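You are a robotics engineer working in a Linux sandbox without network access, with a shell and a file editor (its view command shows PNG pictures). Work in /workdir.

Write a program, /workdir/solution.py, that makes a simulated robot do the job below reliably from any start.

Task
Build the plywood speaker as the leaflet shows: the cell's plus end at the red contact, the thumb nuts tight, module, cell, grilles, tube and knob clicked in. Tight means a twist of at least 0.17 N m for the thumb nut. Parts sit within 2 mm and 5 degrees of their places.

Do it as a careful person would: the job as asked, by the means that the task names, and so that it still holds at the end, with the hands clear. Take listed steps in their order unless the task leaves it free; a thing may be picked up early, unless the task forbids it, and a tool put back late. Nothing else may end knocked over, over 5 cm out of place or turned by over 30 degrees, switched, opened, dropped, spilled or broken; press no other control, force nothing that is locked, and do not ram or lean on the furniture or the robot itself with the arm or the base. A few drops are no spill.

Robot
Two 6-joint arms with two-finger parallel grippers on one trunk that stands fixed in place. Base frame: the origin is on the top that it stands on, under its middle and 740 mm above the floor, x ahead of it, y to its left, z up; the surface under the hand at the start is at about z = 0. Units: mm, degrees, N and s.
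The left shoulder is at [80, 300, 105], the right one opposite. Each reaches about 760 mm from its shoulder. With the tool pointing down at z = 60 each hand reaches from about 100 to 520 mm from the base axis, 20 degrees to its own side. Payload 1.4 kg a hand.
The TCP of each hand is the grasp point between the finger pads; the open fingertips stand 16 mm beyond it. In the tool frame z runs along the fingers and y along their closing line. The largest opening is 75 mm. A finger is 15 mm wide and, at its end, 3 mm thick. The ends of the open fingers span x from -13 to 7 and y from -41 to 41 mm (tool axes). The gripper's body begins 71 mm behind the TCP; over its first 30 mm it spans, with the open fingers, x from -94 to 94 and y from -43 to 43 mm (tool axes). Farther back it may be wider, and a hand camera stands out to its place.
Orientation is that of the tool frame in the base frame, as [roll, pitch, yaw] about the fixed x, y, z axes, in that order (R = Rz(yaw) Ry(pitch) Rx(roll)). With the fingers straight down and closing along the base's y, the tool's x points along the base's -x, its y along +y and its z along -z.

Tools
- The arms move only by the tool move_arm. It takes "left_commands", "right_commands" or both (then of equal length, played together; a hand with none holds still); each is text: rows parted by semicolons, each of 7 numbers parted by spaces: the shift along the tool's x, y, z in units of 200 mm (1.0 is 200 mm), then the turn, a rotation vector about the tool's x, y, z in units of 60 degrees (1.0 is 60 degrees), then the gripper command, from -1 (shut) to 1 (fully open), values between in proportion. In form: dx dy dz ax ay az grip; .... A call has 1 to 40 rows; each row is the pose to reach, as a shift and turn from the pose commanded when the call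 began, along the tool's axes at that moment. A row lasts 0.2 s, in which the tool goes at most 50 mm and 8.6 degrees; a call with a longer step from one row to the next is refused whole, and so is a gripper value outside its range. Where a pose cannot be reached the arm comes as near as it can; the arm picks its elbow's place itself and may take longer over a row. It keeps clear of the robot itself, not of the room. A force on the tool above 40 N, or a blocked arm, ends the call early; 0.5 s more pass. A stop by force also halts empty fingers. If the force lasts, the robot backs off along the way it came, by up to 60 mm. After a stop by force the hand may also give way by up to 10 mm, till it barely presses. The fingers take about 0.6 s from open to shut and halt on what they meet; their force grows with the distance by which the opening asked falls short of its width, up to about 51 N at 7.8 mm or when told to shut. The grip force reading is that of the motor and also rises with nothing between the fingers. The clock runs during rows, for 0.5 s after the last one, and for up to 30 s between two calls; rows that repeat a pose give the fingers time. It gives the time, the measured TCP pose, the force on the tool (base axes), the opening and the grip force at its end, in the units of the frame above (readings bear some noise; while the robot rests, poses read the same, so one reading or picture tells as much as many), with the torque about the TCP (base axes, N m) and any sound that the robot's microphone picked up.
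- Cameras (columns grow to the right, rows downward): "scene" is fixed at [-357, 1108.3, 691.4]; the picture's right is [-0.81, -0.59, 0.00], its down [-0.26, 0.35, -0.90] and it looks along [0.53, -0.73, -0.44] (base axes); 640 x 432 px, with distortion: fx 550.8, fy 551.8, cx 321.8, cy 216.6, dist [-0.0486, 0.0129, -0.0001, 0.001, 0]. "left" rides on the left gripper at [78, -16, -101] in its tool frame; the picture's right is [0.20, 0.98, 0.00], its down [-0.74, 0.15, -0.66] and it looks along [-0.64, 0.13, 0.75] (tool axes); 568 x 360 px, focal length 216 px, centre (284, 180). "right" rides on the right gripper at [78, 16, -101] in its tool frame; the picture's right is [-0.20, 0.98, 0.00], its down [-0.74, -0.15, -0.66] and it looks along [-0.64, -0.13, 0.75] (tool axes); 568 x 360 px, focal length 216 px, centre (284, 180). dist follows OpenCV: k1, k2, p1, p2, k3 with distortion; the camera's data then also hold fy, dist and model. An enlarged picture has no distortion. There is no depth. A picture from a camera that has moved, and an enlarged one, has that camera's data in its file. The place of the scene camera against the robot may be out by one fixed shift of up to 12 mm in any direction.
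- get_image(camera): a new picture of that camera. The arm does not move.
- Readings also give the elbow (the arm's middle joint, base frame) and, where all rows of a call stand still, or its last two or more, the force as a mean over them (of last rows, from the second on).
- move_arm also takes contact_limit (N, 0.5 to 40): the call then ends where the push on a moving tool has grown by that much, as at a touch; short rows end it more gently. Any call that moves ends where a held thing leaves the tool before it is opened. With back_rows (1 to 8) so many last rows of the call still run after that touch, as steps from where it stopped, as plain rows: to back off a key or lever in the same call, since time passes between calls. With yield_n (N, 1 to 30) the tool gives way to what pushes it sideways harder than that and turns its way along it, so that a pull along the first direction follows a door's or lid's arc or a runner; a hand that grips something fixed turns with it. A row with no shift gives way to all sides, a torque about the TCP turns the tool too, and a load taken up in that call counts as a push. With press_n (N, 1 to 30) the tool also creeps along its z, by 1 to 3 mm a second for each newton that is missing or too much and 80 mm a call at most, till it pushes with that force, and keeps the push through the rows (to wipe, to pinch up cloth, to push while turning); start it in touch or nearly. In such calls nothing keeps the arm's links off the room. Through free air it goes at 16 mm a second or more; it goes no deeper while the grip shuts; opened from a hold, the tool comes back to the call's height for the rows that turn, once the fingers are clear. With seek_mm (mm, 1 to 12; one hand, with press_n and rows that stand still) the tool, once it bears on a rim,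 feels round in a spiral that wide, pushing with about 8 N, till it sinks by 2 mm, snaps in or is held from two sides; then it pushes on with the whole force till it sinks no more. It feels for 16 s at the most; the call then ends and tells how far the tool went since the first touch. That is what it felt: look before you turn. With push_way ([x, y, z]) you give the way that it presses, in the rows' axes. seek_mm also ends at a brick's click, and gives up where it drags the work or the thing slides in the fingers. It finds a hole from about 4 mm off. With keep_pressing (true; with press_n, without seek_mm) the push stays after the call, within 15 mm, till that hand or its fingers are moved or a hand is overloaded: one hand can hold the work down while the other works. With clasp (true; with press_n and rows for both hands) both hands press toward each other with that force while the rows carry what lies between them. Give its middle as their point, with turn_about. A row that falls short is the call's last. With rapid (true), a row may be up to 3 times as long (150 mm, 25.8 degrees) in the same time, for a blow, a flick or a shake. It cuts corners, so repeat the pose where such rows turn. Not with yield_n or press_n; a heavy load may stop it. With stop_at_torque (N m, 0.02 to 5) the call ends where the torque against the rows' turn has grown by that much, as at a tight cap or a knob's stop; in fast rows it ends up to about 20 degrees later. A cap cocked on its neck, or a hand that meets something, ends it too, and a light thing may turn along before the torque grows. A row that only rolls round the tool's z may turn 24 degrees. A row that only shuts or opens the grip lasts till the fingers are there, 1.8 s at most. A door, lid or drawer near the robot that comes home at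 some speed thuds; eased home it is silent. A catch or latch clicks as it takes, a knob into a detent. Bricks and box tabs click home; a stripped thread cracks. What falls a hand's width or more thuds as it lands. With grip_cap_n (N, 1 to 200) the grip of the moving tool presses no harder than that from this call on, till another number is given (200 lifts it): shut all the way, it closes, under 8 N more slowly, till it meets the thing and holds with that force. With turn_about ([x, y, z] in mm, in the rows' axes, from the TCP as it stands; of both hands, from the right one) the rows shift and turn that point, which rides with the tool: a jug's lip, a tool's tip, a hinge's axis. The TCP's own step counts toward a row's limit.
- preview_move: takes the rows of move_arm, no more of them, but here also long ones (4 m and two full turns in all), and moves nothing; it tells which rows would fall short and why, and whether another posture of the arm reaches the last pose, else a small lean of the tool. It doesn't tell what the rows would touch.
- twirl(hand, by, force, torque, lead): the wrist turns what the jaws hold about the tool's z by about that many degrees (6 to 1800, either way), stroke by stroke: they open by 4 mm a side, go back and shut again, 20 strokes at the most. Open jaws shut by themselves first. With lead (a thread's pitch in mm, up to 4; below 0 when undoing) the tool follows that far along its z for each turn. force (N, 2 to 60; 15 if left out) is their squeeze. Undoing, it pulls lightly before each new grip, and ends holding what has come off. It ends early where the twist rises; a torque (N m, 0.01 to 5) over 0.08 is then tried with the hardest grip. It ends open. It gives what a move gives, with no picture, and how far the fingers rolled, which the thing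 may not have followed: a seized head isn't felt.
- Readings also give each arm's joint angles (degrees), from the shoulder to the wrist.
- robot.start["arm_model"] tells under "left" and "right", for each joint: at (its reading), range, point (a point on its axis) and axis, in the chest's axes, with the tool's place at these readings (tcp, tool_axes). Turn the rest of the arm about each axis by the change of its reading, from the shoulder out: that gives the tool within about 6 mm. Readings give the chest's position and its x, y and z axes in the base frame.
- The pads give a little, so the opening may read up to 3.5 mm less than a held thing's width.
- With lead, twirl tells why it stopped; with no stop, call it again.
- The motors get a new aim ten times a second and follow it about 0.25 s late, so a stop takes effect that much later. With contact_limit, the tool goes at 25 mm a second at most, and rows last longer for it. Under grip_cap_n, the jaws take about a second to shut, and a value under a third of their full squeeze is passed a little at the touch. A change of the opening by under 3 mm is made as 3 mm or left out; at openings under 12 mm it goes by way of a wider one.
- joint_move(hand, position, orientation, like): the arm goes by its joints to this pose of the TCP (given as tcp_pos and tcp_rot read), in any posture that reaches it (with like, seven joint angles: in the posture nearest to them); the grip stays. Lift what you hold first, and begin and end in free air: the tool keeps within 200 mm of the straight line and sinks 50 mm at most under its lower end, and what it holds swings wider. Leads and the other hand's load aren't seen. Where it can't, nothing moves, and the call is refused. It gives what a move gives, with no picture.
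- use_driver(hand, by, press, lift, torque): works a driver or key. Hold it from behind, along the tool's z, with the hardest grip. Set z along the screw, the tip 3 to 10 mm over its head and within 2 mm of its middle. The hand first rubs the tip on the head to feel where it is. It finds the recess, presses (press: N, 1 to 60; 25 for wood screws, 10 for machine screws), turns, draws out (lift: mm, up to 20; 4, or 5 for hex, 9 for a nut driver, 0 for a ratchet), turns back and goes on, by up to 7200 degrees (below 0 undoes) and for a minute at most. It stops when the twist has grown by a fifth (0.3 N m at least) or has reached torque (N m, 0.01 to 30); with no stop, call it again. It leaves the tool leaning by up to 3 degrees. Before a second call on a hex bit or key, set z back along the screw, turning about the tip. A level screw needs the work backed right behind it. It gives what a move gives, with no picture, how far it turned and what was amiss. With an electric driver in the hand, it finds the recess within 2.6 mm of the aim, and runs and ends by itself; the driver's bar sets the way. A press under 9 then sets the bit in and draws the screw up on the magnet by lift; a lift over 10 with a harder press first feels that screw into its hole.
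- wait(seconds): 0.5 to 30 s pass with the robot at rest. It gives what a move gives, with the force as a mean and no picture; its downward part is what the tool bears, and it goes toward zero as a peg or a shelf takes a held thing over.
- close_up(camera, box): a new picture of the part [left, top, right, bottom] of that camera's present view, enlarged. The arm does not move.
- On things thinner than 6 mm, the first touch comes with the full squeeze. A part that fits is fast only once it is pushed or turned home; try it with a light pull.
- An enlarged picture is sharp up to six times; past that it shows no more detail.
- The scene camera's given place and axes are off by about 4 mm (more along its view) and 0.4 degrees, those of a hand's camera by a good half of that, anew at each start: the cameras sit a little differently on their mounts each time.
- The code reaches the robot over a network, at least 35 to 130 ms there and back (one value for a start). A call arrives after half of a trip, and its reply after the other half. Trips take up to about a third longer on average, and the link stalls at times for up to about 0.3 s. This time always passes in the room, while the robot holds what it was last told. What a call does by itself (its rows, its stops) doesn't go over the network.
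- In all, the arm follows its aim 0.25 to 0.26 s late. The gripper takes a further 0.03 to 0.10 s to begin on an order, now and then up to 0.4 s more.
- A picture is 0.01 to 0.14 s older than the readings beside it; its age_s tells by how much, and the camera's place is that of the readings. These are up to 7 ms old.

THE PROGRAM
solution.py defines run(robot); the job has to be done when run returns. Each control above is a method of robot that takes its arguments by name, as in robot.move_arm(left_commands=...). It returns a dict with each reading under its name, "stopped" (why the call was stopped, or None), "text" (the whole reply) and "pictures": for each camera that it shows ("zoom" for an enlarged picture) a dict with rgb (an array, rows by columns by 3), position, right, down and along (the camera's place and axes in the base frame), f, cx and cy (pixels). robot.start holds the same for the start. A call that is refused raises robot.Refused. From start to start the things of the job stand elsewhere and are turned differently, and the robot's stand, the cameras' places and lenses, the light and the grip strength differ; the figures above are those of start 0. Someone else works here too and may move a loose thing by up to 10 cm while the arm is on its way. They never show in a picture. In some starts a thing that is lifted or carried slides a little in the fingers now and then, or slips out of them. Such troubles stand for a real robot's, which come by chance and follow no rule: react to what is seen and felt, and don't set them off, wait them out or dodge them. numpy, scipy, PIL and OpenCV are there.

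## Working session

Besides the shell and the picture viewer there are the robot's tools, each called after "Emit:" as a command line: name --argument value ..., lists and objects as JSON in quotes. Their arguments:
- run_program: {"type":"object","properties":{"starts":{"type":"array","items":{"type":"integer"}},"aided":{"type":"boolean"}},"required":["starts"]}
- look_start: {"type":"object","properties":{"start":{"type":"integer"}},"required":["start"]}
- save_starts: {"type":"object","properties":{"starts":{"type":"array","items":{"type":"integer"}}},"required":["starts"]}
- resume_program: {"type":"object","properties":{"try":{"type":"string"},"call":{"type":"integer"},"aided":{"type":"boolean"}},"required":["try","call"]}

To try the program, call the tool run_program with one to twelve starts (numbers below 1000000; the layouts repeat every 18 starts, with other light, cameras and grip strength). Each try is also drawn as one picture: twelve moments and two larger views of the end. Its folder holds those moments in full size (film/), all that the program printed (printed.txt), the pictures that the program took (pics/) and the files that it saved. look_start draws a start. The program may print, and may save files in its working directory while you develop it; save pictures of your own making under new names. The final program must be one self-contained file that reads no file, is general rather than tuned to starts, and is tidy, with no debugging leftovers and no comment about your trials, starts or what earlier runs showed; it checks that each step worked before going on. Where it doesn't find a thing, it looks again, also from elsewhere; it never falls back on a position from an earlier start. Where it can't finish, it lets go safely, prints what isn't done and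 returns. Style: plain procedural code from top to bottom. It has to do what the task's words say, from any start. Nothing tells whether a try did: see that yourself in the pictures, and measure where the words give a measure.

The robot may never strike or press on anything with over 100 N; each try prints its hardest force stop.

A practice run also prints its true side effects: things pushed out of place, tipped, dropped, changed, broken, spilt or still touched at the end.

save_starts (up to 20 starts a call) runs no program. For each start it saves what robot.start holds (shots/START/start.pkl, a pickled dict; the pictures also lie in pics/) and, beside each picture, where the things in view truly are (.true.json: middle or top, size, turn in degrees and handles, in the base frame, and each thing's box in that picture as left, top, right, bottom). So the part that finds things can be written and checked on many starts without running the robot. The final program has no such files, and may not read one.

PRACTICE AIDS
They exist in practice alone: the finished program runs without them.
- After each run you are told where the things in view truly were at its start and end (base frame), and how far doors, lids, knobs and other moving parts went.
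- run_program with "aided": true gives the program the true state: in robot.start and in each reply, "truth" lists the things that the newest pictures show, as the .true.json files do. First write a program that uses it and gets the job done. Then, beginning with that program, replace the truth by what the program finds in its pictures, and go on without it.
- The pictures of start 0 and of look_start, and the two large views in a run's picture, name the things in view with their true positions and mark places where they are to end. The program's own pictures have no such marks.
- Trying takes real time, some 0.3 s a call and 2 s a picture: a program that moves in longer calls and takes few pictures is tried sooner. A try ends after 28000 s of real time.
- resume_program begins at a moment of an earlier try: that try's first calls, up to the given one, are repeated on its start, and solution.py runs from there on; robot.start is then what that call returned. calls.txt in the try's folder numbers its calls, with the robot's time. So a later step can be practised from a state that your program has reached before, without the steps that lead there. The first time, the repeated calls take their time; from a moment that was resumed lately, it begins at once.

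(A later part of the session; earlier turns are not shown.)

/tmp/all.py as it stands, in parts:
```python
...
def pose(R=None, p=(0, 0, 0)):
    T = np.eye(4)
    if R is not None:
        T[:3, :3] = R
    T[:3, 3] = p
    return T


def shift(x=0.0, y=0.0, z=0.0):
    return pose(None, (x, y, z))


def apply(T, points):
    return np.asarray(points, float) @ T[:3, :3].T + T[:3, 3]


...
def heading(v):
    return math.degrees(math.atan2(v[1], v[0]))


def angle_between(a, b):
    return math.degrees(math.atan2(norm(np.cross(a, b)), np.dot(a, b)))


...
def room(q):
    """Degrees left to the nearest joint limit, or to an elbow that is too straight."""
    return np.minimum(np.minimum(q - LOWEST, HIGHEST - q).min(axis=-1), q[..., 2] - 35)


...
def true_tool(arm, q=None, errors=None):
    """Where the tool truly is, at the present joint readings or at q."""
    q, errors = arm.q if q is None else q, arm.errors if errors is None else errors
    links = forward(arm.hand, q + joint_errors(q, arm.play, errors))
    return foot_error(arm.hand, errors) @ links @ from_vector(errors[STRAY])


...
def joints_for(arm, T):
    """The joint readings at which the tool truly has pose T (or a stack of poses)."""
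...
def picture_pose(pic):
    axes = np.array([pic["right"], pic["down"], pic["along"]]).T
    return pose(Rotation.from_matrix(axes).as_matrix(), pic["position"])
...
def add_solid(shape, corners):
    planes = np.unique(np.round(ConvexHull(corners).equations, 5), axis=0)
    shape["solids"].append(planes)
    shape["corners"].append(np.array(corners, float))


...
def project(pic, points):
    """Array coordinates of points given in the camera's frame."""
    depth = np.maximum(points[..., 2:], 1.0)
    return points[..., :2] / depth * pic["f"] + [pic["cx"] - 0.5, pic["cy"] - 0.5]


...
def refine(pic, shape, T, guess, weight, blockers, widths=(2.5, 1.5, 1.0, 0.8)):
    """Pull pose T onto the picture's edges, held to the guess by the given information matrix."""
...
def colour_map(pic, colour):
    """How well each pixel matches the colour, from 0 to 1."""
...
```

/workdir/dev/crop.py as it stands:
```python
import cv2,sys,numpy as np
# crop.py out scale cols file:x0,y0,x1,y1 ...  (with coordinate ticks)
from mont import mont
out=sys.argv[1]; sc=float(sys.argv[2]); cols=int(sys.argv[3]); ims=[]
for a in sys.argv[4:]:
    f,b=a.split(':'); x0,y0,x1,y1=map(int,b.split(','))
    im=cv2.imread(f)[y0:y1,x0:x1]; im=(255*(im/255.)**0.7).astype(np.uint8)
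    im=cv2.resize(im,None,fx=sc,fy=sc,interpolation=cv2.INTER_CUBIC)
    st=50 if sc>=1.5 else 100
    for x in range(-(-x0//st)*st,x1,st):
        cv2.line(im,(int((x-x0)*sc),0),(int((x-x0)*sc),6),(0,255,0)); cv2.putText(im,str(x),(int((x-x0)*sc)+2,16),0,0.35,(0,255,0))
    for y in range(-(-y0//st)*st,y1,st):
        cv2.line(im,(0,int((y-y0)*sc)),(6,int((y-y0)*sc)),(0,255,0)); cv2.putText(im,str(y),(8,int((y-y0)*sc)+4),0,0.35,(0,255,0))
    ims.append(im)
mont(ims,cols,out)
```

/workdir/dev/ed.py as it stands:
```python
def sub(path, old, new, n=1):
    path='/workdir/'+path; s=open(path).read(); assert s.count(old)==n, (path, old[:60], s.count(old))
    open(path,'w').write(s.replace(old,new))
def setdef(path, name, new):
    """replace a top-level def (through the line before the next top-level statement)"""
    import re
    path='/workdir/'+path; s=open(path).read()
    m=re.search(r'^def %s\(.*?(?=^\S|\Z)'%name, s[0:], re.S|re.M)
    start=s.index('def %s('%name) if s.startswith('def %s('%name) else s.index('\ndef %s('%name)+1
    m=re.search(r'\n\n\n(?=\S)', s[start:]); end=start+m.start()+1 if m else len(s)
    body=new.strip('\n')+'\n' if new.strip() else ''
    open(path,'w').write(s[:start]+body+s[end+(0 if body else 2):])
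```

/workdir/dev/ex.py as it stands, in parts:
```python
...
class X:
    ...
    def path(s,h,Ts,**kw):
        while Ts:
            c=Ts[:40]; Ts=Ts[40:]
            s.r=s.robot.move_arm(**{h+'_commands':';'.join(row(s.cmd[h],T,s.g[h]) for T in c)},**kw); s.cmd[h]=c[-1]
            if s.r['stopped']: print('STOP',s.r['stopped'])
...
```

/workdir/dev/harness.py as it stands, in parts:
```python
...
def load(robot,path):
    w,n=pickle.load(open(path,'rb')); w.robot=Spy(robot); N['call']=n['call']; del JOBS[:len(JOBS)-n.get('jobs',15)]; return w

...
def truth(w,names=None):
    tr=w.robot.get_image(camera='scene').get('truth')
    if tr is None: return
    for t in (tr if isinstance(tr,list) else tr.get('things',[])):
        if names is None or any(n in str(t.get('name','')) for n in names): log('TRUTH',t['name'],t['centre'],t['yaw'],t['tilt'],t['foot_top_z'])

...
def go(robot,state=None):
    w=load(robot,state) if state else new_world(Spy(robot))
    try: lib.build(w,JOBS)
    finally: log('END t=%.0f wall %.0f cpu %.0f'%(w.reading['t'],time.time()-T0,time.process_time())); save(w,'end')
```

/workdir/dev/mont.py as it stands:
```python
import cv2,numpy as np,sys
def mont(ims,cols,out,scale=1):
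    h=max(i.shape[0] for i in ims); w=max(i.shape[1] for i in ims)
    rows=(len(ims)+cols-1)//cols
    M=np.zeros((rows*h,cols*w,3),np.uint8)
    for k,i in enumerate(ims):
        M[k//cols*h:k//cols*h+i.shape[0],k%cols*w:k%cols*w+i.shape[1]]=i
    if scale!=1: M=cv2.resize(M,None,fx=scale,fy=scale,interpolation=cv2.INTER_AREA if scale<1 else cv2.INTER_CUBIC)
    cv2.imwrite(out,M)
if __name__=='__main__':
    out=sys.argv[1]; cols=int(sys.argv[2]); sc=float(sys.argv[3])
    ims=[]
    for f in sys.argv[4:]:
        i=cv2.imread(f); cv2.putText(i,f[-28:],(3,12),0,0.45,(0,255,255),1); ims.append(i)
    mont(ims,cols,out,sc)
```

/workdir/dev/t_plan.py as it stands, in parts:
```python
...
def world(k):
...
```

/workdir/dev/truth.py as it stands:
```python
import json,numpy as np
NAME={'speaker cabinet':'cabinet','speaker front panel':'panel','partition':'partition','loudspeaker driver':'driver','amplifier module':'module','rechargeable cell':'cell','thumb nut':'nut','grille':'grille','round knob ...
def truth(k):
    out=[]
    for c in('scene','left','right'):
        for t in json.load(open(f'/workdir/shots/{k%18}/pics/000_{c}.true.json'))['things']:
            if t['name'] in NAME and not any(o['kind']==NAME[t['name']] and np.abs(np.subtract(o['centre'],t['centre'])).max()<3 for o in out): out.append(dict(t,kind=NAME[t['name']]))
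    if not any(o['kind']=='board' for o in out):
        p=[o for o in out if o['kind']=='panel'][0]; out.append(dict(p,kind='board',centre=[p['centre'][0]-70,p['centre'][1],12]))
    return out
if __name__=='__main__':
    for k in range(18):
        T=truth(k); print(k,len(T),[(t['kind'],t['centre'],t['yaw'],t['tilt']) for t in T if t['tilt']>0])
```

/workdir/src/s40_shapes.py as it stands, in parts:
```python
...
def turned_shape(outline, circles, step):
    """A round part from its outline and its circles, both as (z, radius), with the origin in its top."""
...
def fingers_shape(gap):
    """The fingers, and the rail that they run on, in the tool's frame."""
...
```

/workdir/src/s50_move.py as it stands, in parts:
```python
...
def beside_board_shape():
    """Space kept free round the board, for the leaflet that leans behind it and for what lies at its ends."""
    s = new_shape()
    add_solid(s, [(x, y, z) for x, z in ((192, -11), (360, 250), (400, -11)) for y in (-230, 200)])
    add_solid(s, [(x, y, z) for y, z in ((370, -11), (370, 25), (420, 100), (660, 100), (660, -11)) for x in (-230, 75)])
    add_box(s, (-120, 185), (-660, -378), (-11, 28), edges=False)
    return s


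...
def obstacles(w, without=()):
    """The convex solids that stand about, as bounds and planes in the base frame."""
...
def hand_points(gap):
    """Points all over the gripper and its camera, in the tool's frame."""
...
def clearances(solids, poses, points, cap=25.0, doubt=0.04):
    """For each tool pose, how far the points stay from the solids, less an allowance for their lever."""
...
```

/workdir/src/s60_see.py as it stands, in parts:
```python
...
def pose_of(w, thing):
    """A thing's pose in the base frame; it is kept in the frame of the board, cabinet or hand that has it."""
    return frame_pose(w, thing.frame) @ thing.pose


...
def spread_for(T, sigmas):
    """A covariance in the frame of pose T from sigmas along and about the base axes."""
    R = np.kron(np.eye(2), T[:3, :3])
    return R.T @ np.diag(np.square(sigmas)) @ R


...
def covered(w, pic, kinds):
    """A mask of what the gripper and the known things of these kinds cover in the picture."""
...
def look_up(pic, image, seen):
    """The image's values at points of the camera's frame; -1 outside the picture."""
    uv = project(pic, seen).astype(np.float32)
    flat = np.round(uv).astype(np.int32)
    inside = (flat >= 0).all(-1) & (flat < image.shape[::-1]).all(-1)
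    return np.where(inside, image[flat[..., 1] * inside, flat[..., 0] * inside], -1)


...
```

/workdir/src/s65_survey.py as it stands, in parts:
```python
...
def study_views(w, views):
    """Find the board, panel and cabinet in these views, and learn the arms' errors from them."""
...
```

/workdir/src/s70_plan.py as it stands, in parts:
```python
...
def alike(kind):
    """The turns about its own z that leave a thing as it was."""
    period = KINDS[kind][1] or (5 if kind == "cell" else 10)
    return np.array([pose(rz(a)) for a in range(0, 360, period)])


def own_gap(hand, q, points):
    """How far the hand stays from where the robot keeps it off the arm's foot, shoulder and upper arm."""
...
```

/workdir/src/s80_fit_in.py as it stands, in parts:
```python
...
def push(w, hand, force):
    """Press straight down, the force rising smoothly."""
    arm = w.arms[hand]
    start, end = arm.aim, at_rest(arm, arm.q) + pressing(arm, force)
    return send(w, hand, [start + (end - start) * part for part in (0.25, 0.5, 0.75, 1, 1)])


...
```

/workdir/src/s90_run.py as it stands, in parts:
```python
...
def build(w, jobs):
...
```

```bash
cd /workdir/dev && export OMP_NUM_THREADS=1 && (python3 t_plan.py 0 1 2 3 4 5 6 7 8 > /tmp/p1 & python3 t_plan.py 9 10 11 12 13 14 15 16 17 > /tmp/p2; wait; cat /tmp/p1 /tmp/p2); python3 - <<'E'
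from ed import *
sub('dev/harness.py',"N['call']=n['call'];","N['call']=n['call']; [a.__dict__.setdefault('bearing',False) for a in w.arms.values()]; [t.__dict__.setdefault('seat',None) for t in w.things];")
E
grep SAVED ../runs/036_start4/log.txt; tail -3 ../runs/036_start4/calls.txt | cut -c1-100; grep -c "" ../runs/036_start4/calls.txt;  grep -c -i refused ../runs/036_start4/calls.txt
```

```text
0 (240,93) caL1 ceL6 moL1 paL2 paL1 paL3 nuL5 nuL11 nuL3 nuR2 drL3 drL31* grR4 grR12 tuL5 knR4  2s
1 (190,8) caL0 ceL33* moL6 paL3 paL2 paR3 nuR5 nuR5 nuR12 nuR0 drL4 drL1 grR1 grR4 tuR2 knR1  10s
2 (190,13) caR0 ceL4 moL1 paL3 paL2 paL3 nuL4 nuR9 nuR6 nuR0 drL4 drL31* grR1 grR4 tuR2 knR1  3s
3 (240,6) caR0 ceL16* moL6 paL5 paL2 paR5 nuR5 nuR8 nuR0 nuR0 drL6 drL0* grR1 grR7 tuR3 knR2  11s
4 (240,8) caR0 ceL2 moL6 paL4 paL2 paR5 nuR6 nuR8 nuR0 nuR0 drL5 drL1 grR1 grR4 tuR3 knR2  2s
5 (240,63) caL1 ceL3 moL1 paL3 paL1 paL3 nuL2 nuL8 nuR0 nuR1 drL4 drL2 grR2 grR7 tuR4 knR3  2s
6 (240,-42) caR1 ceR7 moL6 paL5 paL3 paR3 nuR3 nuR5 nuR0 nuR0 drL14* drL21* grR1 grR3 tuR2 knR1  4s
7 (240,8) caL12* ceL2 moL6 paL4 paL2 paR5 nuR6 nuR8 nuR0 nuR0 drL5 drL1 grR1 grR7 tuR3 knR2  3s
8 (190,28) caL14* ceL7 moL1 paL3 paL1 paL2 nuL7 nuL9 nuR0 nuR0 drL3 drL1 grR1 grR6 tuR3  3s
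9 (240,43) caL1 ceL15 moL1 paL3 paL2 paL3 nuR9 nuR12 nuR3 nuR1 drL4 drL2 grR2 grR7 tuR4 knR2  6s
10 (190,28) caL0 moL1 paL3 paL1 paL2 nuR9 nuL7 nuR6 nuR0 drL3 drL1 grR1 grR5 tuR3 knR2  1s
11 (240,8) caR0 ceL5 moL6 paL4 paL2 paR5 nuR6 nuR8 nuR0 nuR0 drL5 drL1 grR1 grR5 tuR3 knR2  2s
12 (240,18) caL2 ceL5 moL1 paL4 paL2 paL4 nuL5 nuR10 nuR0 nuR1 drL5 drL25* grR1 grR5 tuR3 knR2  3s
13 (190,23) caR0 ceL4 moL1 paL3 paL2 paL3 nuR8 nuL8 nuR0 nuR0 drL4 drL1 grR1 grR4 tuR3 knR2  2s
14 (240,8) caL4 ceL13* moL6 paL4 paL2 paR5 nuR5 nuR8 nuR0 nuR0 drL5 drL3 grR1 grR4 tuR3 knR2  6s
15 (190,23) caR0 ceXXX0,26 moL1 paL3 paL2 paL3 nuR10 nuR8 nuR0 nuR1 drL4 drL1 grR1 grR6 tuR3 knR2  4s
16 (240,8) caR1 ceL2 moL6 paL4 paL2 paR5 nuR5 nuR8 nuR0 nuR0 drL5 drL3 grR2 grR4 tuR3 knR2  2s
17 (190,8) caL1 ceL4 moL1 paL3 paL2 paL3 nuL4 nuR5 nuR1 nuR0 drL4 drL1 grR1 grR4 tuR2 knR1  2s
[54] SAVED survey call 54 t 41.5
[90] SAVED 00 call 90 t 110.2
[128] SAVED 01 call 128 t 159.2
[164] SAVED 02 call 164 t 201.0
[204] SAVED 03 call 204 t 248.8
[244] SAVED 04 call 244 t 295.9
[283] SAVED 05 call 283 t 345.2
[458] SAVED 06 call 458 t 673.3
[496] SAVED end call 496 t 714.4
494 723.9 s close_up
495 724.0 s get_image
496 724.7 s get_image
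496
0
```

```bash
cd /workdir/dev && export OMP_NUM_THREADS=1 && python3 - <<'E'
from t_plan import *
for k in range(18):
    w=world(k); B=w.marks['board'].pose
    s=''
    for t in truth(k):
        if t['kind']=='cell' or 'shirt' in str(t.get('name','')): s+=' %s %s yaw %.0f size %s'%(t['name'][:8],np.round(apply(inv(B),t['centre'])),t['yaw'],t.get('size') if t['kind']!='cell' else '')
    print(k,B[:2,3],s)
E
ls /workdir/runs | grep -E "start(15|1)$" | tr '\n' ' '
```

```text
0 [340. 123.]  recharge [-110.  295.   11.] yaw -90 size 
1 [290. -27.]  recharge [-147.  306.    9.] yaw 110 size 
2 [290.  23.]  recharge [-110.  295.   11.] yaw -90 size 
3 [340. -29.]  recharge [-149.  298.    9.] yaw 123 size 
4 [340. -27.]  recharge [-110.  295.   11.] yaw -90 size 
5 [340.  73.]  recharge [-110.  295.   11.] yaw -90 size 
6 [340. -77.]  recharge [-113.  307.    9.] yaw -177 size 
7 [340. -27.]  recharge [-148.  289.    9.] yaw -64 size 
8 [290.  23.]  recharge [-102.  257.    9.] yaw 9 size 
9 [340.  73.]  recharge [-97. 299.  10.] yaw -121 size 
10 [290.  23.] 
11 [340. -27.]  recharge [-92. 292.  10.] yaw -52 size 
12 [340.  23.]  recharge [-109.  334.    9.] yaw 0 size 
13 [290.  23.]  recharge [-110.  295.   11.] yaw -90 size 
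14 [340. -27.]  recharge [-131.  347.    9.] yaw -7 size 
15 [290.  23.]  recharge [-142.  288.    9.] yaw 82 size 
16 [340. -27.]  recharge [-110.  295.   11.] yaw -90 size 
17 [290.  23.]  recharge [-110.  295.   11.] yaw -90 size 
002_start1 005_start1 006_start1 009_start1 011_start1 017_start1 017_start15 036_start1 
```

```bash
cd /workdir/dev && export OMP_NUM_THREADS=1 && python3 - <<'E'
from lib import *
import glob
ims=[]
for run in ('017_start15','036_start1','036_start3'):
    w,views=pickle.load(open(f'/workdir/runs/{run}/views.pkl','rb'))
    study_views(w,views)
    B=w.marks['board'].pose
    for v in (views[4],views[5]):
        p=v.pics[0]; im=cv2.cvtColor(p['rgb'],cv2.COLOR_RGB2BGR).copy()
        for (y,z,c) in ((370,25,(0,0,255)),(420,100,(0,255,255)),(370,-11,(255,0,0))):
            for x in range(-230,76,5):
                q=apply(inv(p['camera'])@B,[x,y,z])
                if q[2]>20: cv2.circle(im,project(p,q).astype(int),1,c,-1)
        ims.append(im)
from mont import mont
mont(ims,2,'/workdir/v/a.png')
E
```

```text
(no output)
```

View /workdir/v/a.png

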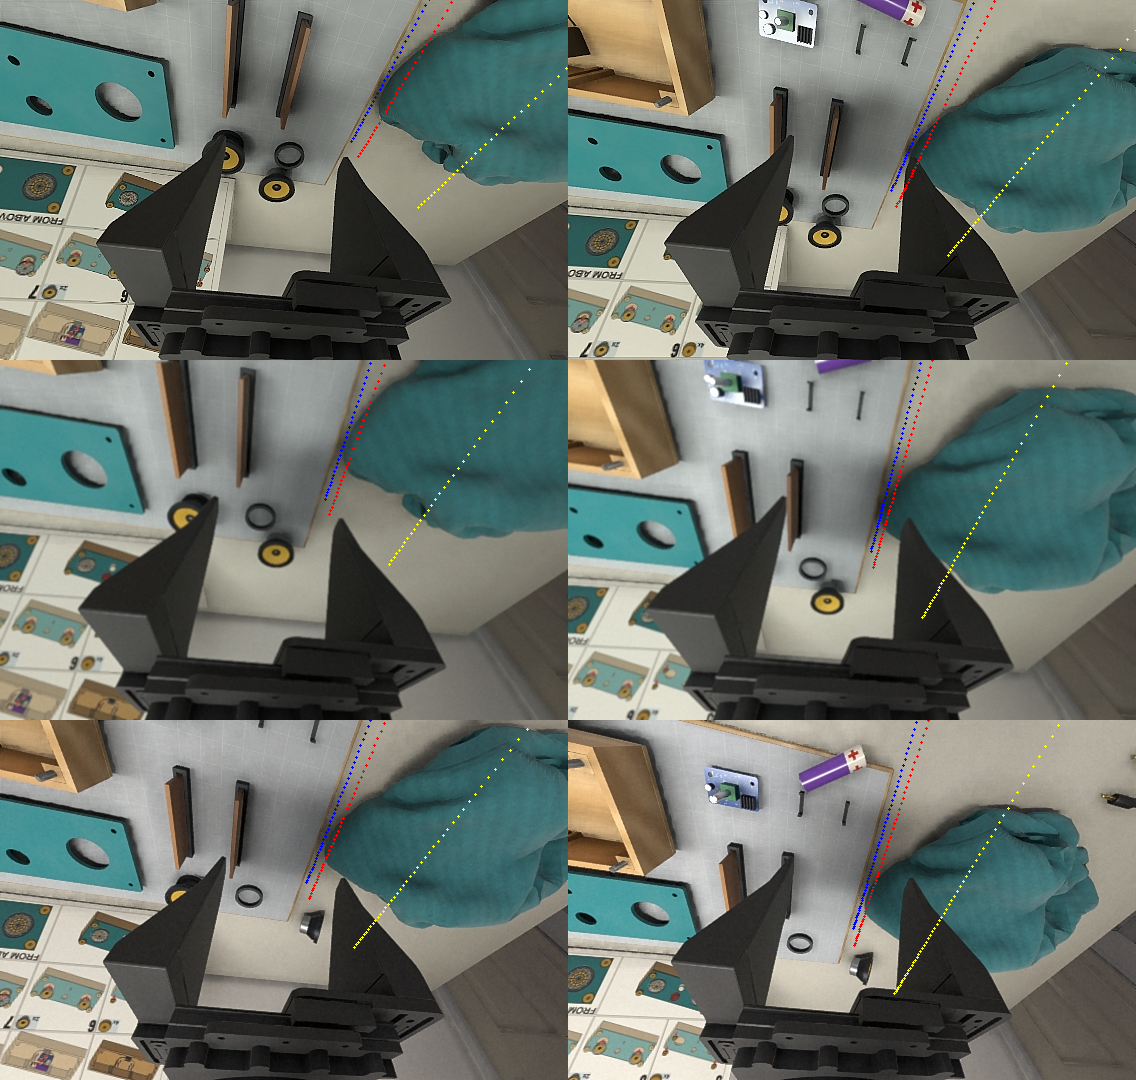

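```bash
cd /workdir/dev && export OMP_NUM_THREADS=1 && cat > carve.py <<'E'
from lib import *
import glob,json
G=np.mgrid[-260:161:6,340:701:6,-8:140:6].reshape(3,-1).T.astype(float)
for run in ('017_start15','036_start1','036_start3','036_start4'):
    w,views=pickle.load(open(f'/workdir/runs/{run}/views.pkl','rb'))
    study_views(w,views); B=w.marks['board'].pose; alive=np.ones(len(G),bool)
    pics=[v.pics[0] for v in views[:6]]
    for p in pics:
        free=((colour_map(p,'teal')<0.2)&colour_map(p,'plain')&(covered(w,p,[])==0)).astype(np.int8)
        free=cv2.erode(free.astype(np.uint8),np.ones((3,3))).astype(np.int8)
        seen=apply(inv(p['camera'])@B,G)
        alive&=~((look_up(p,free,seen)==1)&(seen[:,2]>30))
    k=run.split('start')[1]; st=pickle.load(open(f'/workdir/shots/{k}/start.pkl','rb')); p=st['pictures']['scene']
    hsv=cv2.cvtColor(p['rgb'],cv2.COLOR_RGB2HSV); teal=((abs(hsv[...,0].astype(int)-90)<14)&(hsv[...,1]>70)).astype(np.uint8); teal=cv2.dilate(teal,np.ones((5,5)))
    seen=apply(inv(picture_pose(p))@B,G); alive&=look_up(p,teal.astype(np.int8),seen)!=0
    print(run)
    for z in (10,40,58,76,94,112):
        s=''
        for x in range(-200,101,30):
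            m=alive&(G[:,2]==z)&(G[:,0]==x); s+=' %4s'%('%d'%G[m,1].min() if m.any() else '-')
        print('z',z,s)
print('x   ',' '.join('%4d'%x for x in range(-200,101,30)))
E
python3 carve.py; sed -n 44,62p ../runs/036_start3/log.txt | grep -v "fit#[0-9]* \(board\|panel\|cabinet\)" | cut -c1-130
```

```text
017_start15
z 10     -    -  448  472  502  376  358  364  454  508    -
z 40     -  490  424  454  376  358  340  376  454    -    -
z 58     -  400  418  448  364  346  340  394  466    -    -
z 76   466  382  406  442  352  340  340  400    -    -    -
z 94   382  370  400  430  340  340  346  388    -    -    -
z 112   352  358  388  424  340  340  352  406    -    -    -
036_start1
z 10   658  658  454  442  472  514  532  370  460    -    -
z 40   646  640  442  436  466  502  520  532  454    -    -
z 58   634  634  430  430  466  502  514  526  538  700  700
z 76   622  622  424  424  460  490  508  442  658  658  664
z 94   610  610  424  424  454  484  502  430  628  628  628
z 112   604  604  424  418  448  478  496  424  598  598  598
036_start3
z 10   616  652  454  484  490  418  514  376  484  508    -
z 40   568  622  454  472  484  406  502  478  472    -    -
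z 58   550  616  454  466  478  406  496  472  472    -  700
z 76   544  610  454  466  472  400  490  466  472  658  652
z 94   538  610  448  460  472  400  484  454  622  616  634
z 112   538  508  442  454  466  478  454  460  592  586  592
036_start4
z 10   646  652  448  472  502  370  358  370  580    -    -
z 40   628  634  442  466  508  352  358  382    -    -    -
z 58   616  622  436  472  502  346  358  454  694  694  694
z 76   604  610  430  466  496  352  370  460  658  658  658
z 94   592  598  430  460  346  352  436  538  634  640  646
z 112   586  508  424  454  340  502  430  622  628  634  634
x    -200 -170 -140 -110  -80  -50  -20   10   40   70  100
[77] ===== cell t=102 wall 257
[77] PLAN cell (188 265 21) left cost 12.2 lean 30 stop None t=102
[78] travel right (239.0 -371.5 160.8) q (-18 -7 103 80 91 -8) miss (-0.1 -0.6 0.2 -0.1 0.6 0.0)
[79] travel left (190.0 267.3 60.6) q (-16 -5 133 84 81 104) miss (-0.0 0.4 0.4 -0.0 -0.0 0.3)
[81] fit#15 cell z2.6 e0.94 c1.00 n155 s0.7 d (2.0 -0.2 0.8) (-1.6 -0.9 1.5)
[81] fit#16 cell z2.6 e0.91 c1.00 n149 s2.3 d (-0.1 0.1 -0.0) (-1.0 -0.6 -0.2)
[81] fit#17 cell z2.6 e0.94 c0.41 n155 s0.6 d (0.1 -0.1 0.0) (-0.5 -0.3 0.2)
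[89] settle False tol 1.5 (-6.9 -1.2 4.2) (-0.3 1.8 -0.3)
[91] fit#19 cell z2.9 e0.93 c1.00 n172 s1.1 d (1.5 -0.6 0.4) (-0.1 -0.0 0.1)
[91] fit#20 cell z2.9 e0.92 c1.00 n169 s1.6 d (0.0 0.1 0.0) (-0.7 -0.4 -0.2)
[91] fit#21 cell z2.9 e0.93 c0.44 n172 s0.4 d (0.1 -0.1 0.0) (-0.3 -0.2 0.2)
[98] settle False tol 0.8 (-18.6 -9.1 13.8) (-3.0 5.0 0.0)
[98] PRINT trouble: the fingers do not get to the cell
[100] PLAN cell (192 264 22) left cost 14.2 lean 5 stop (278 280 21) t=146
[102] travel left (201.0 265.3 65.5) q (18 -18 133 66 86 -40) miss (-0.0 0.1 -0.3 -1.8 1.0 -0.5)
[104] fit#23 cell z2.7 e0.77 c1.00 n163 s2.6 d (-4.9 0.5 0.1) (1.3 1.1 17.7)
```

```bash
cd /workdir/dev && export OMP_NUM_THREADS=1 && python3 - <<'E'
from lib import *
import json,glob
w,_=pickle.load(open('/workdir/runs/036_start3/state_00.pkl','rb')); B=w.marks['board'].pose; arm=w.arms['left']
T=true_tool(arm,np.array([-16,-5,133,84,81,104.]))
T=shift(0,0,-60.6+30)@T
for p in [(-98,-62,-52),(-98,62,-52),(14,62,-52),(14,-62,-52),(106,30,-94),(106,-30,-94),(-76,25,-130),(-76,25,-200)]: print(p,np.round(apply(inv(B)@T,p)),np.round(apply(T,p)))
for k in (1,3,15,4):
    seen=set()
    for f in glob.glob(f'/workdir/shots/{k}/pics/*.true.json'):
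        d=json.load(open(f)); d=d if isinstance(d,list) else d.get('things',d)
        for t in d:
            if 'shirt' in t['name'] and t['name'] not in seen: seen.add(t['name']); print(k,{a:b for a,b in t.items() if a not in('box',)})
E
python3 crop.py /workdir/v/a.png 3 3 ../shots/3/pics/000_scene.png:200,150,360,290 ../shots/15/pics/000_scene.png:200,150,360,290 ../shots/1/pics/000_scene.png:200,150,360,290
```

```text
(-98, -62, -52) [-134.  425.   31.] [206. 391.  42.]
(-98, 62, -52) [-223.  367.   95.] [116. 335. 106.]
(14, 62, -52) [-162.  273.   94.] [175. 240. 105.]
(14, -62, -52) [-73. 332.  31.] [265. 296.  42.]
(106, 30, -94) [-70. 223. 113.] [265. 188. 125.]
(106, -30, -94) [-27. 251.  83.] [309. 215.  94.]
(-76, 25, -130) [-150.  388.  143.] [188. 354. 154.]
(-76, 25, -200) [-120.  407.  203.] [219. 373. 214.]
15 {'name': 'folded grey t-shirt', 'centre': [314.0, -541.0, 29.0], 'size': [286.0, 372.0, 20.0], 'yaw': -89.0, 'tilt': 0, 'foot_top_z': [20.0, 39.0]}
```

View /workdir/v/a.png

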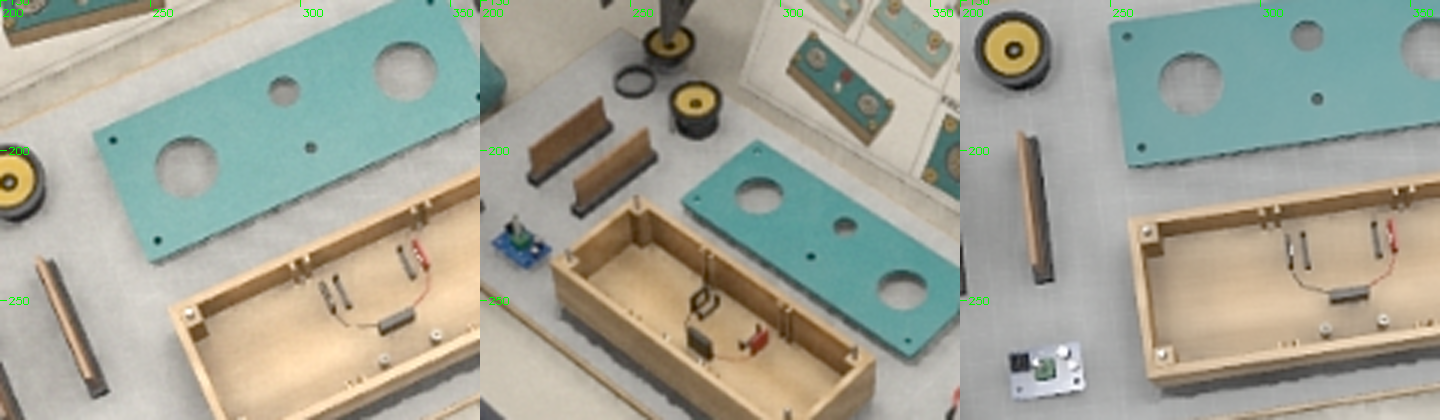

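```bash
cd /workdir/dev && export OMP_NUM_THREADS=1 && python3 - <<'E'
from ed import *
sub('src/s50_move.py','''    add_solid(s, [(x, y, z) for y, z in ((370, -11), (370, 25), (420, 100), (660, 100), (660, -11)) for x in (-230, 75)])
''','''    heap = np.array([(10, 366), (-55, 366), (-150, 410), (-215, 480), (-215, 660), (75, 660), (75, 440)])
    add_solid(s, [(*(size * (point - [-50, 540]) + [-50, 540]), z) for point in heap for size, z in ((1, -11), (1, 25), (0.7, 100))])
''')
E
python3 t_plan.py 1 15 3 14 12 6 | cut -c1-40
cat > ../solution.py <<'E'
import sys; sys.path.insert(0,'/workdir/dev')
from harness import *
def run(robot):
    _t=lib.tighten
    def tighten(w,h,n):
        r=_t(w,h,n); truth(w,['nut','cabinet'])
        return r
    lib.tighten=tighten
    go(robot,'/workdir/runs/036_start4/state_05.pkl')
E
```

```text
1 (190,8) caL0 ceL33* moL6 paL3 paL2 paR
15 (190,23) caR0 ceXXX0,26 moL1 paL3 paL
3 (240,6) caR0 ceL16* moL6 paL5 paL2 paR
14 (240,8) caL4 ceL13* moL6 paL4 paL2 pa
12 (240,18) caL2 ceL5 moL1 paL4 paL2 paL
6 (240,-42) caR1 ceR7 moL6 paL5 paL3 paR
```

Emit:
resume_program --try "036_start4" --call 283 --aided true

```text
start 4: the program ran to its end; ended at 2268 s after 1197 calls; force stops 0; side effects: none; picture: runs/037_start4/film.png
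truly, at the start (base frame, mm): speaker cabinet middle [209.0, -40.0, 49.0], turned -122.0 degrees; speaker front panel middle [410.0, -27.0, 24.0], turned -90.0 degrees; partition middle [340.0, 173.0, 34.0], turned -90.0 degrees; loudspeaker driver middle [448.0, 173.0, 28.0], turned -90.0 degrees; partition middle [340.0, 233.0, 34.0], turned -90.0 degrees; loudspeaker driver middle [401.0, 278.0, 28.0], turned 103.0 degrees; amplifier module middle [230.0, 178.0, 39.0], turned -90.0 degrees; rechargeable cell middle [230.0, 268.0, 22.0], turned -90.0 degrees; thumb nut middle [202.0, -239.0, 19.0], turned -26.0 degrees; thumb nut middle [280.0, -227.0, 19.0], turned -90.0 degrees; thumb nut middle [216.0, -304.0, 19.0], turned -45.0 degrees; thumb nut middle [263.0, -337.0, 19.0], turned 96.0 degrees; grille middle [440.0, -232.0, 16.0], turned -90.0 degrees; grille middle [440.0, -322.0, 16.0], turned -90.0 degrees; bass tube middle [350.0, -232.0, 26.0], turned -90.0 degrees; round knob middle [350.0, -302.0, 19.0], turned -90.0 degrees
truly, at the end (base frame, mm): speaker cabinet middle [242.0, -2.0, 49.0], turned -90.0 degrees; speaker front panel middle [242.0, -2.0, 73.0], turned -90.0 degrees; loudspeaker driver middle [241.0, -86.0, 65.0], turned 20.0 degrees; loudspeaker driver middle [241.0, 82.0, 65.0], turned 112.0 degrees; amplifier module middle [218.0, -2.0, 69.0], turned -90.0 degrees; thumb nut middle [282.0, 121.0, 83.0], turned -76.0 degrees; thumb nut middle [202.0, 121.0, 83.0], turned -150.0 degrees; thumb nut middle [201.0, -125.0, 83.0], turned -28.0 degrees; thumb nut middle [281.0, -125.0, 83.0], turned 60.0 degrees; grille middle [241.0, -86.0, 81.0], turned -30.0 degrees; grille middle [242.0, 82.0, 81.0], turned 89.0 degrees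; bass tube middle [264.0, -2.0, 69.0], turned 57.0 degrees; round knob middle [218.0, -2.0, 86.0], turned -140.0 degrees; teal t-shirt middle [294.0, 487.0, 36.0], its own corners (two of the hem, then the upper outer ends) [[239.0, 442.0, 1.0], [276.0, 558.0, 1.0], [217.0, 487.0, 4.0], [318.0, 407.0, 1.0]], the middle of its top edge [253.0, 407.0, 22.0], 14% lying open; folded grey t-shirt middle [364.0, -591.0, 29.0], turned -89.0 degrees; folded grey t-shirt middle [381.0, -586.0, 9.0], turned -91.0 degrees
[1086] trouble: the driver is not where it was
[1102] trouble: the driver is not where it was
[1119] trouble: the driver is not where it was
[1137] trouble: the driver is not where it was
[1161] trouble: the driver is not where it was
[1181] trouble: the driver is not where it was
[1201] trouble: the driver is not where it was
[1222] trouble: the driver is not where it was
[1243] trouble: the driver is not where it was
```

```bash
cd /workdir && grep -E "=====|FINAL|PRINT|tighten|FOUND|END|  ! " runs/037_start4/log.txt | grep -v "torque grew" | cut -c1-170; grep regrip runs/037_start4/log.txt | head -24 | cut -c1-90 | awk 'NR%2'
```

```text
[283] ===== nut t=345 wall 396
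[487] tighten 0.35 0.08/0.17 0.14/0.17 0.16/0.17 0.14/0.16 0.21/0.23 0.19/0.23 0.19/0.23 0.20/0.28 0.29/0.29 0.23/0.23 0.28/0.32 0.28/0.31 0.27/0.30 0.29/0.31 0.28/0.30 0
[493] FINAL nut (0.69 0.25 1.01)(-0.7 -0.3 -0.0)
[493] ===== nut t=710 wall 1611
[680] tighten 0.40 0.12/0.15 0.11/0.14 0.17/0.17 0.11/0.22 0.19/0.19 0.20/0.25 0.21/0.22 0.31/0.31 0.26/0.31 0.30/0.34 0.34/0.34 0.31/0.31 0.35/0.35 0.25/0.33 0.18/0.22 0
[686] FINAL nut (0.44 0.58 0.91)(0.4 -0.4 0.0)
[686] ===== nut t=1064 wall 2878
[856] tighten 0.38 0.29/0.29 0.30/0.34 0.33/0.33 0.37/0.38 0.39/0.40 cab (242.4 -0.4 70.7) -90.2
[862] FINAL nut (0.19 0.44 1.38)(0.1 -0.3 0.0)
[862] ===== nut t=1397 wall 4083
[1007] tighten 0.03 -0.04/0.05 -0.03/0.02 0.01/0.04 0.03/0.09 0.00/0.08 0.04/0.06 0.02/0.09 cab (242.2 -1.1 70.8) -89.8
[1038] tighten 0.37 0.28/0.32 0.29/0.36 0.39/0.40 0.36/0.37 cab (242.6 -0.5 70.8) -90.1
[1044] FINAL nut (0.65 0.75 1.57)(0.5 -0.3 -0.0)
[1044] ===== driver t=1742 wall 5428
[1082] FINAL driver (-0.31 0.20 0.08)(-0.5 -0.2 0.0)
[1082] ===== driver t=1797 wall 5502
[1086] PRINT trouble: the driver is not where it was
[1098] FOUND driver (342.6 230.9 37.2) tilt 78 merit 0.54
[1102] PRINT trouble: the driver is not where it was
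[1116] FOUND driver (339.9 181.2 37.3) tilt 63 merit 0.52
[1119] PRINT trouble: the driver is not where it was
[1134] FOUND driver (316.9 172.4 37.7) tilt 72 merit 0.74
[1137] PRINT trouble: the driver is not where it was
[1154] FOUND driver (339.9 171.7 36.9) tilt 75 merit 0.73
[1161] PRINT trouble: the driver is not where it was
[1178] FOUND driver (343.4 171.6 37.1) tilt 75 merit 0.71
[1181] PRINT trouble: the driver is not where it was
[1198] FOUND driver (316.8 171.5 37.2) tilt 75 merit 0.72
[1201] PRINT trouble: the driver is not where it was
[1218] FOUND driver (313.6 171.0 35.3) tilt 75 merit 0.66
[1222] PRINT trouble: the driver is not where it was
[1240] FOUND driver (334.0 171.6 37.2) tilt 75 merit 0.72
[1243] PRINT trouble: the driver is not where it was
[1272] FOUND driver (327.1 258.5 44.9) tilt 0 merit 0.64
[1309] FINAL driver (-0.31 -0.65 0.27)(0.4 0.1 0.0)
[1309] ===== grille t=2053 wall 5808
[1355]     ! move_arm None ['heard: snap'] 
[1361] FINAL grille (-0.37 0.31 -0.45)(0.1 0.1 -0.0)
[1361] ===== grille t=2112 wall 5929
[1392]     ! move_arm None ['heard: snap'] 
[1398] FINAL grille (0.08 -0.40 -0.37)(-0.4 0.2 -0.0)
[1398] ===== knob t=2158 wall 5990
[1431]     ! move_arm None ['heard: snap'] 
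[1437] FINAL knob (-0.75 -0.16 0.28)(0.2 -0.2 0.0)
[1437] ===== tube t=2208 wall 6051
[1470]     ! move_arm None ['heard: snap'] 
[1471]    ! move_arm None ['heard: pop'] 
[1473]     ! move_arm None ['heard: snap'] 
[1476] FINAL tube (0.02 0.03 0.14)(-0.8 0.3 0.0)
[1480] END t=2268 wall 6133 cpu 163
[348] regrip nut (-122.4 -39.6 25.4) q6 105 hold (-0 -0 17) t 427
[371] regrip nut (-122.4 -40.0 25.1) q6 102 hold (1 -0 17) t 477
[391] regrip nut (-122.4 -39.9 24.1) q6 105 hold (1 0 17) t 524
[411] regrip nut (-122.4 -40.0 23.1) q6 102 hold (-1 0 18) t 575
[430] regrip nut (-122.4 -39.9 22.2) q6 103 hold (0 0 17) t 618
[450] regrip nut (-122.3 -39.8 21.0) q6 105 hold (-1 0 1) t 662
[550] regrip nut (-122.5 40.4 25.6) q6 99 hold (0 -0 16) t 796
[572] regrip nut (-122.5 40.5 24.4) q6 101 hold (-1 -0 15) t 846
[593] regrip nut (-122.5 40.5 23.4) q6 102 hold (0 1 17) t 896
[614] regrip nut (-122.4 40.5 22.7) q6 104 hold (-0 -0 16) t 945
[632] regrip nut (-122.5 40.4 21.5) q6 100 hold (-0 -0 16) t 989
[649] regrip nut (-122.6 40.6 20.9) q6 105 hold (0 -0 -0) t 1021
```

```bash
cd /workdir; grep -E "tighten" runs/037_start4/log.txt | head -2 | sed 's/\/0\.[0-9]*//g' | cut -c1-200; grep -E "=====" runs/036_start4/log.txt; awk '/===== tube/{f=1} f' runs/037_start4/log.txt | grep -v "fit#[0-9]* \(board\|panel\|speaker\)" | tail -22 | cut -c1-120; sed -n '/^\[430\] regrip/,/^\[487\]/p' runs/037_start4/log.txt | grep -v "fit#" | cut -c1-120; sed -n '409,432p' runs/037_start4/calls.txt | tr '\n' ';'
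```

```text
[487] tighten 0.35 0.08 0.14 0.16 0.14 0.21 0.19 0.19 0.20 0.29 0.23 0.28 0.28 0.27 0.29 0.28 0.30 0.34 0.34 0.36 0.32 0.30 cab (240.0 -0.9 70.7) -90.2
[680] tighten 0.40 0.12 0.11 0.17 0.11 0.19 0.20 0.21 0.31 0.26 0.30 0.34 0.31 0.35 0.25 0.18 0.14 0.30 0.40 0.40 cab (240.5 -0.9 70.7) -90.3
[90] ===== cell t=110 wall 284
[128] ===== module t=159 wall 362
[164] ===== partition t=201 wall 420
[204] ===== partition t=249 wall 491
[244] ===== panel t=296 wall 554
[283] ===== nut t=345 wall 620
[458] ===== nut t=673 wall 1233
[1461]  dip 5.0 (264.9 -1.9 113.3) (-1.6 -1.1 -1.7)
[1462]  sink (1.5) (263.7 -1.4 106.9) F (2.3 2.6 0.9) clicks 5
[1463]  sink (1.5) (264.2 -1.5 94.9) F (2.3 2.3 3.9) clicks 5
[1466]    fit#802 tube z3.5 e0.62 c0.84 n98 s1.9 d (-0.7 0.3 0.6) (-0.3 0.7 0.0)
[1466]    fit#803 tube z3.5 e0.66 c0.85 n104 s1.0 d (-0.4 0.1 1.0) (-1.2 0.8 0.0)
[1466]   held (-0.0 -0.0 10.8) z (0.002 -0.009 -1.000) gap 28.2
[1466]  watch (-0.12 -0.00 1.14)(-0.2 0.7 -0.2)
[1466] lower_in True
[1467] push (6.0) (263.9 -1.8 94.1) F (1.0 0.8 5.4) clicks 5
[1468] push (12.0) (263.3 -1.6 93.6) F (-0.5 -0.9 10.2) clicks 5
[1469] push (18.0) (263.3 -2.4 92.6) F (-0.5 -1.2 15.4) clicks 5
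[1470]     ! move_arm None ['heard: snap'] 
[1470] push (24.0) (263.3 -3.0 90.5) F (1.0 1.2 22.4) clicks 6
[1471]    ! move_arm None ['heard: pop'] 
[1473]     ! move_arm None ['heard: snap'] 
[1473] open_to 47 gap 47.1 force 0
[1476] fit#807 tube z3.6 e0.74 c0.73 n157 s0.3 d (-0.2 0.1 0.1) (-0.2 1.0 0.0)
[1476] fit#808 tube z3.6 e0.73 c0.74 n157 s1.3 d (0.0 -0.0 0.2) (0.3 0.9 0.0)
[1476] FINAL tube (0.02 0.03 0.14)(-0.8 0.3 0.0)
[1480] travel right (240.6 -369.6 161.5) q (-20 -6 103 85 89 -8) miss (0.0 -0.0 -0.4 0.2 -0.3 -0.2)
[1480] END t=2268 wall 6133 cpu 163
[1480] SAVED end call 1480 t 2267.7
[430] regrip nut (-122.4 -39.9 22.2) q6 103 hold (0 0 17) t 618
[433]  open_to 38 gap 38.4 force 0
[438]  settle True tol 0.7 (0.1 0.4 0.4) (-1.3 -0.5 0.3)
[439]  open_to 0 gap 20.8 force 51
[439] regrip nut (-122.6 -39.9 21.4) q6 103 hold (-0 -0 17) t 640
[441]    ! move_arm stopped in row 6 (left hand): the torque grew by the amount asked; the commanded pose is now the mea
[442]  open_to 38 gap 37.8 force 0
[449]  settle True tol 0.7 (0.2 0.5 -0.7) (-0.2 0.1 0.1)
[450]  open_to 0 gap 20.5 force 51
[450] regrip nut (-122.3 -39.8 21.0) q6 105 hold (-1 0 1) t 662
[452] push (18.0) (243.5 -120.1 92.5) F (-0.5 1.2 14.6) clicks 2
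[487] tighten 0.35 0.08/0.17 0.14/0.17 0.16/0.17 0.14/0.16 0.21/0.23 0.19/0.23 0.19/0.23 0.20/0.28 0.29/0.29 0.23/0.23 0
409 572.5 s move_arm;410 573.5 s move_arm;411 574.8 s move_arm;412 581.6 s move_arm;413 584.6 s move_arm;414 585.7 s move_arm;415 590.9 s move_arm;416 593.9 s move_arm;417 593.9 s get_image;418 594.2 s close_up;419 595.5 s move_arm;420 596.5 s move_arm;421 597.6 s move_arm;422 602.8 s move_arm;423 605.8 s move_arm;424 606.9 s move_arm;425 612.1 s move_arm;426 615.1 s move_arm;427 615.1 s get_image;428 615.4 s close_up;429 616.7 s move_arm;430 617.8 s move_arm;431 625.0 s move_arm;432 628.0 s move_arm;
```

```bash
cd /workdir/dev && export OMP_NUM_THREADS=1 && cat > cal.py <<'E'
from lib import *
import glob
def load(runs,kind):
    out=[];last=None
    for r in runs:
      for f in sorted(glob.glob(f'/workdir/runs/{r}*/dbg/*.pkl'),key=lambda f:(f.rsplit('/',1)[0],int(f.rsplit('/',1)[1][:-4]))):
        if not glob.glob(f[:-4]+'_%s.jpg'%kind): continue
        d=pickle.load(open(f,'rb')); d['f']=f; key=bytes(d['jpg'][-300:])
        if key==last: out[-1]['later'].append(d['T']); continue
        last=key; d['later']=[]; out.append(d)
    return out
def ready(d):
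    if 'rgb' not in d['pic']:
        d['pic']['rgb']=cv2.imdecode(d['jpg'],1); d['bl']=[(fingers_shape(d['gap']) if k=='fingers' else SHAPES[k],T,m) for k,T,m in d['blockers']]
    return d
def levelfit(d,shape,z=None):
    """fit with known tilt, and known height (on the board) or known axis (in a seat)"""
    pic=d['pic']; C=pic['camera']; T=C@(d['later'][-1] if d['later'] else d['T'])
    if d['frame']=='board': G=pose(None,[*T[:2,3],d['board'][2,3]+z]); sig=[3,3,.2,.1,.1,.1]
    else: S=d['cabinet']@d['seat']; G=shift(z=T[2,3]-S[2,3])@S; sig=[.25,.25,3,.1,.1,.1]
    g=inv(C)@G; W=inv(spread_for(G,sig))*5
    r=max([refine(pic,shape,inv(C)@shift(*s)@G,g,W,d['bl']) for s in ([0,0,0],[.5,0,0],[-.5,0,0],[0,0,.7],[0,0,-.7])[:3 if d['frame']=='board' else 5]],key=lambda r:r['count'])
    fr=refine(pic,shape,r['T'],r['T'],inv(spread_for(G,[3,3,2,4,4,.1]))*5,d['bl'])
    P,F=C@r['T'],C@fr['T']
    return r['share'],(F[:3,3]-P[:3,3])@((P[:3,3]-C[:3,3])/norm(P[:3,3]-C[:3,3])),angle_between(F[:3,2],P[:3,2]),(inv(d['cabinet'])@P)[2,3],P
def tune(ds,build,P,z,steps):
    def score(P): s=build(*P); return np.mean([levelfit(d,s,z)[0] for d in ds])
    best=score(P); print('start',P,round(best,3),flush=True)
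    for st in steps:
        for i in range(len(P)):
            for sg in (1,-1):
                while True:
                    Q=list(P); Q[i]=round(Q[i]+sg*st,2); s=score(Q)
                    if s>best+0.002: P,best=Q,s
                    else: break
        print(st,P,round(best,3),flush=True)
    R=np.array([levelfit(d,build(*P),z)[:4] for d in ds]); print('depth bias %.2f sd %.2f tilt %.1f'%(R[:,1].mean(),R[:,1].std(),R[:,2].mean())); return P
if __name__=='__main__':
    ds=[d for d in load(['037'],'nut') if d['frame']=='board' or d['seat'] is not None]
    print(len(ds)); ds=[ready(d) for d in [d for d in ds if d['frame']=='board']+[d for d in ds if d['frame']!='board'][::3]]
    b=lambda r0,ch,r1,h,bore:turned_shape([(0,r0),(-ch,r1),(-h,r1),(-10,6),(-15,6)],[(0,r0),(0,bore),(-h,r1)],1.0)
    P=tune(ds,b,[10.3,0.5,10.8,9.5,2.75],15,(0.3,0.15))
    print([round(levelfit(d,b(*P),15)[3],1) for d in ds if d['frame']!='board'])
E
time python3 cal.py
```

```text
63
start [10.3, 0.5, 10.8, 9.5, 2.75] 0.7
0.3 [10.3, 0.8, 11.1, 9.2, 2.75] 0.769
0.15 [10.3, 0.8, 11.1, 9.35, 2.75] 0.772
depth bias -0.17 sd 0.38 tilt 0.7
[np.float64(25.6), np.float64(25.0), np.float64(23.5), np.float64(22.0), np.float64(20.2), np.float64(25.5), np.float64(24.1), np.float64(22.5), np.float64(21.1), np.float64(25.4), np.float64(25.0), np.float64(23.4), np.float64(22.0), np.float64(20.8), np.float64(25.1), np.float64(24.7), np.float64(23.3), np.float64(21.9), np.float64(20.7)]
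real	0m14.605s
user	0m14.463s
sys	0m0.080s
```

```bash
cd /workdir/dev && export OMP_NUM_THREADS=1 && python3 - <<'E'
from t_plan import *
for k in (15,1):
    w=world(k); c=[t for t in w.things if t.kind=='cell'][0]; arm=w.arms['left']; B=w.marks['board'].pose
    so=obstacles(w,[c]); heap=so[5]; rest=so[:5]+so[6:]
    print(k,np.round(pose_of(w,c)[:3,3]),np.round(heap[0]),np.round(heap[1]))
    res=[]
    for gi,g in enumerate(GRIPS['cell']):
        P=pose_of(w,c)@alike('cell')@g.pose; q=joints_for(arm,P); pts=hand_points(g.width+4)
        lean=np.degrees(np.arccos(-P[:,2,2])); m=np.minimum(room(q),room(joints_for(arm,shift(z=12)@P)))
        for i in np.flatnonzero((lean<50)&(m>0)):
            a=clearances(rest,P[i][None],pts,8)[0]; b=clearances([heap],P[i][None],pts,30)[0]; o=own_gap('left',q[i],pts)
            if a>-1.5 and o>0: res.append((round(b,1),gi,round(lean[i]),round(m[i],1),round(a,1),round(o,1),round(heading(P[i][:3,0])),np.round(q[i])))
    for r in sorted(res,key=lambda r:-r[0])[:6]: print(*r)
E
```

```text
15 [148. 312.  20.] [ 75. 389.   0.] [365. 683. 111.]
30.0 21 30 9.6 -1.4 2.6 82 [ 21.  -5. 139.  75.  84. -79.]
15.7 7 30 9.1 -1.0 2.0 82 [ 15.  -5. 140.  76.  88. -84.]
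10.0 14 30 9.9 -1.0 1.3 -98 [ -7.  -4. 139.  75.  99.  77.]
-0.5 35 30 8.9 -1.0 1.9 82 [  8.  -5. 140.  76.  91. -90.]
-1.1 15 31 10.4 -1.5 1.4 -94 [-15.  -2. 139.  74.  95.  70.]
-6.2 0 30 10.7 -1.0 2.0 -98 [-13.  -3. 138.  74. 102.  71.]
1 [143. 280.  20.] [ 75. 339.   0.] [365. 633. 111.]
30.0 22 9 20.9 3.5 3.0 109 [ 38. -18. 144.  64.  91. -33.]
30.0 22 13 19.6 2.1 4.5 109 [ 34. -15. 142.  65.  88. -38.]
30.0 22 17 18.1 1.2 6.7 108 [ 30. -11. 140.  67.  85. -42.]
30.0 22 21 16.4 0.3 9.6 107 [ 26.  -7. 139.  68.  82. -46.]
30.0 24 17 19.4 -0.7 10.4 109 [ 42.  -9. 141.  65.  94. -28.]
30.0 24 19 18.1 0.1 12.5 107 [ 38.  -7. 139.  67.  91. -33.]
```

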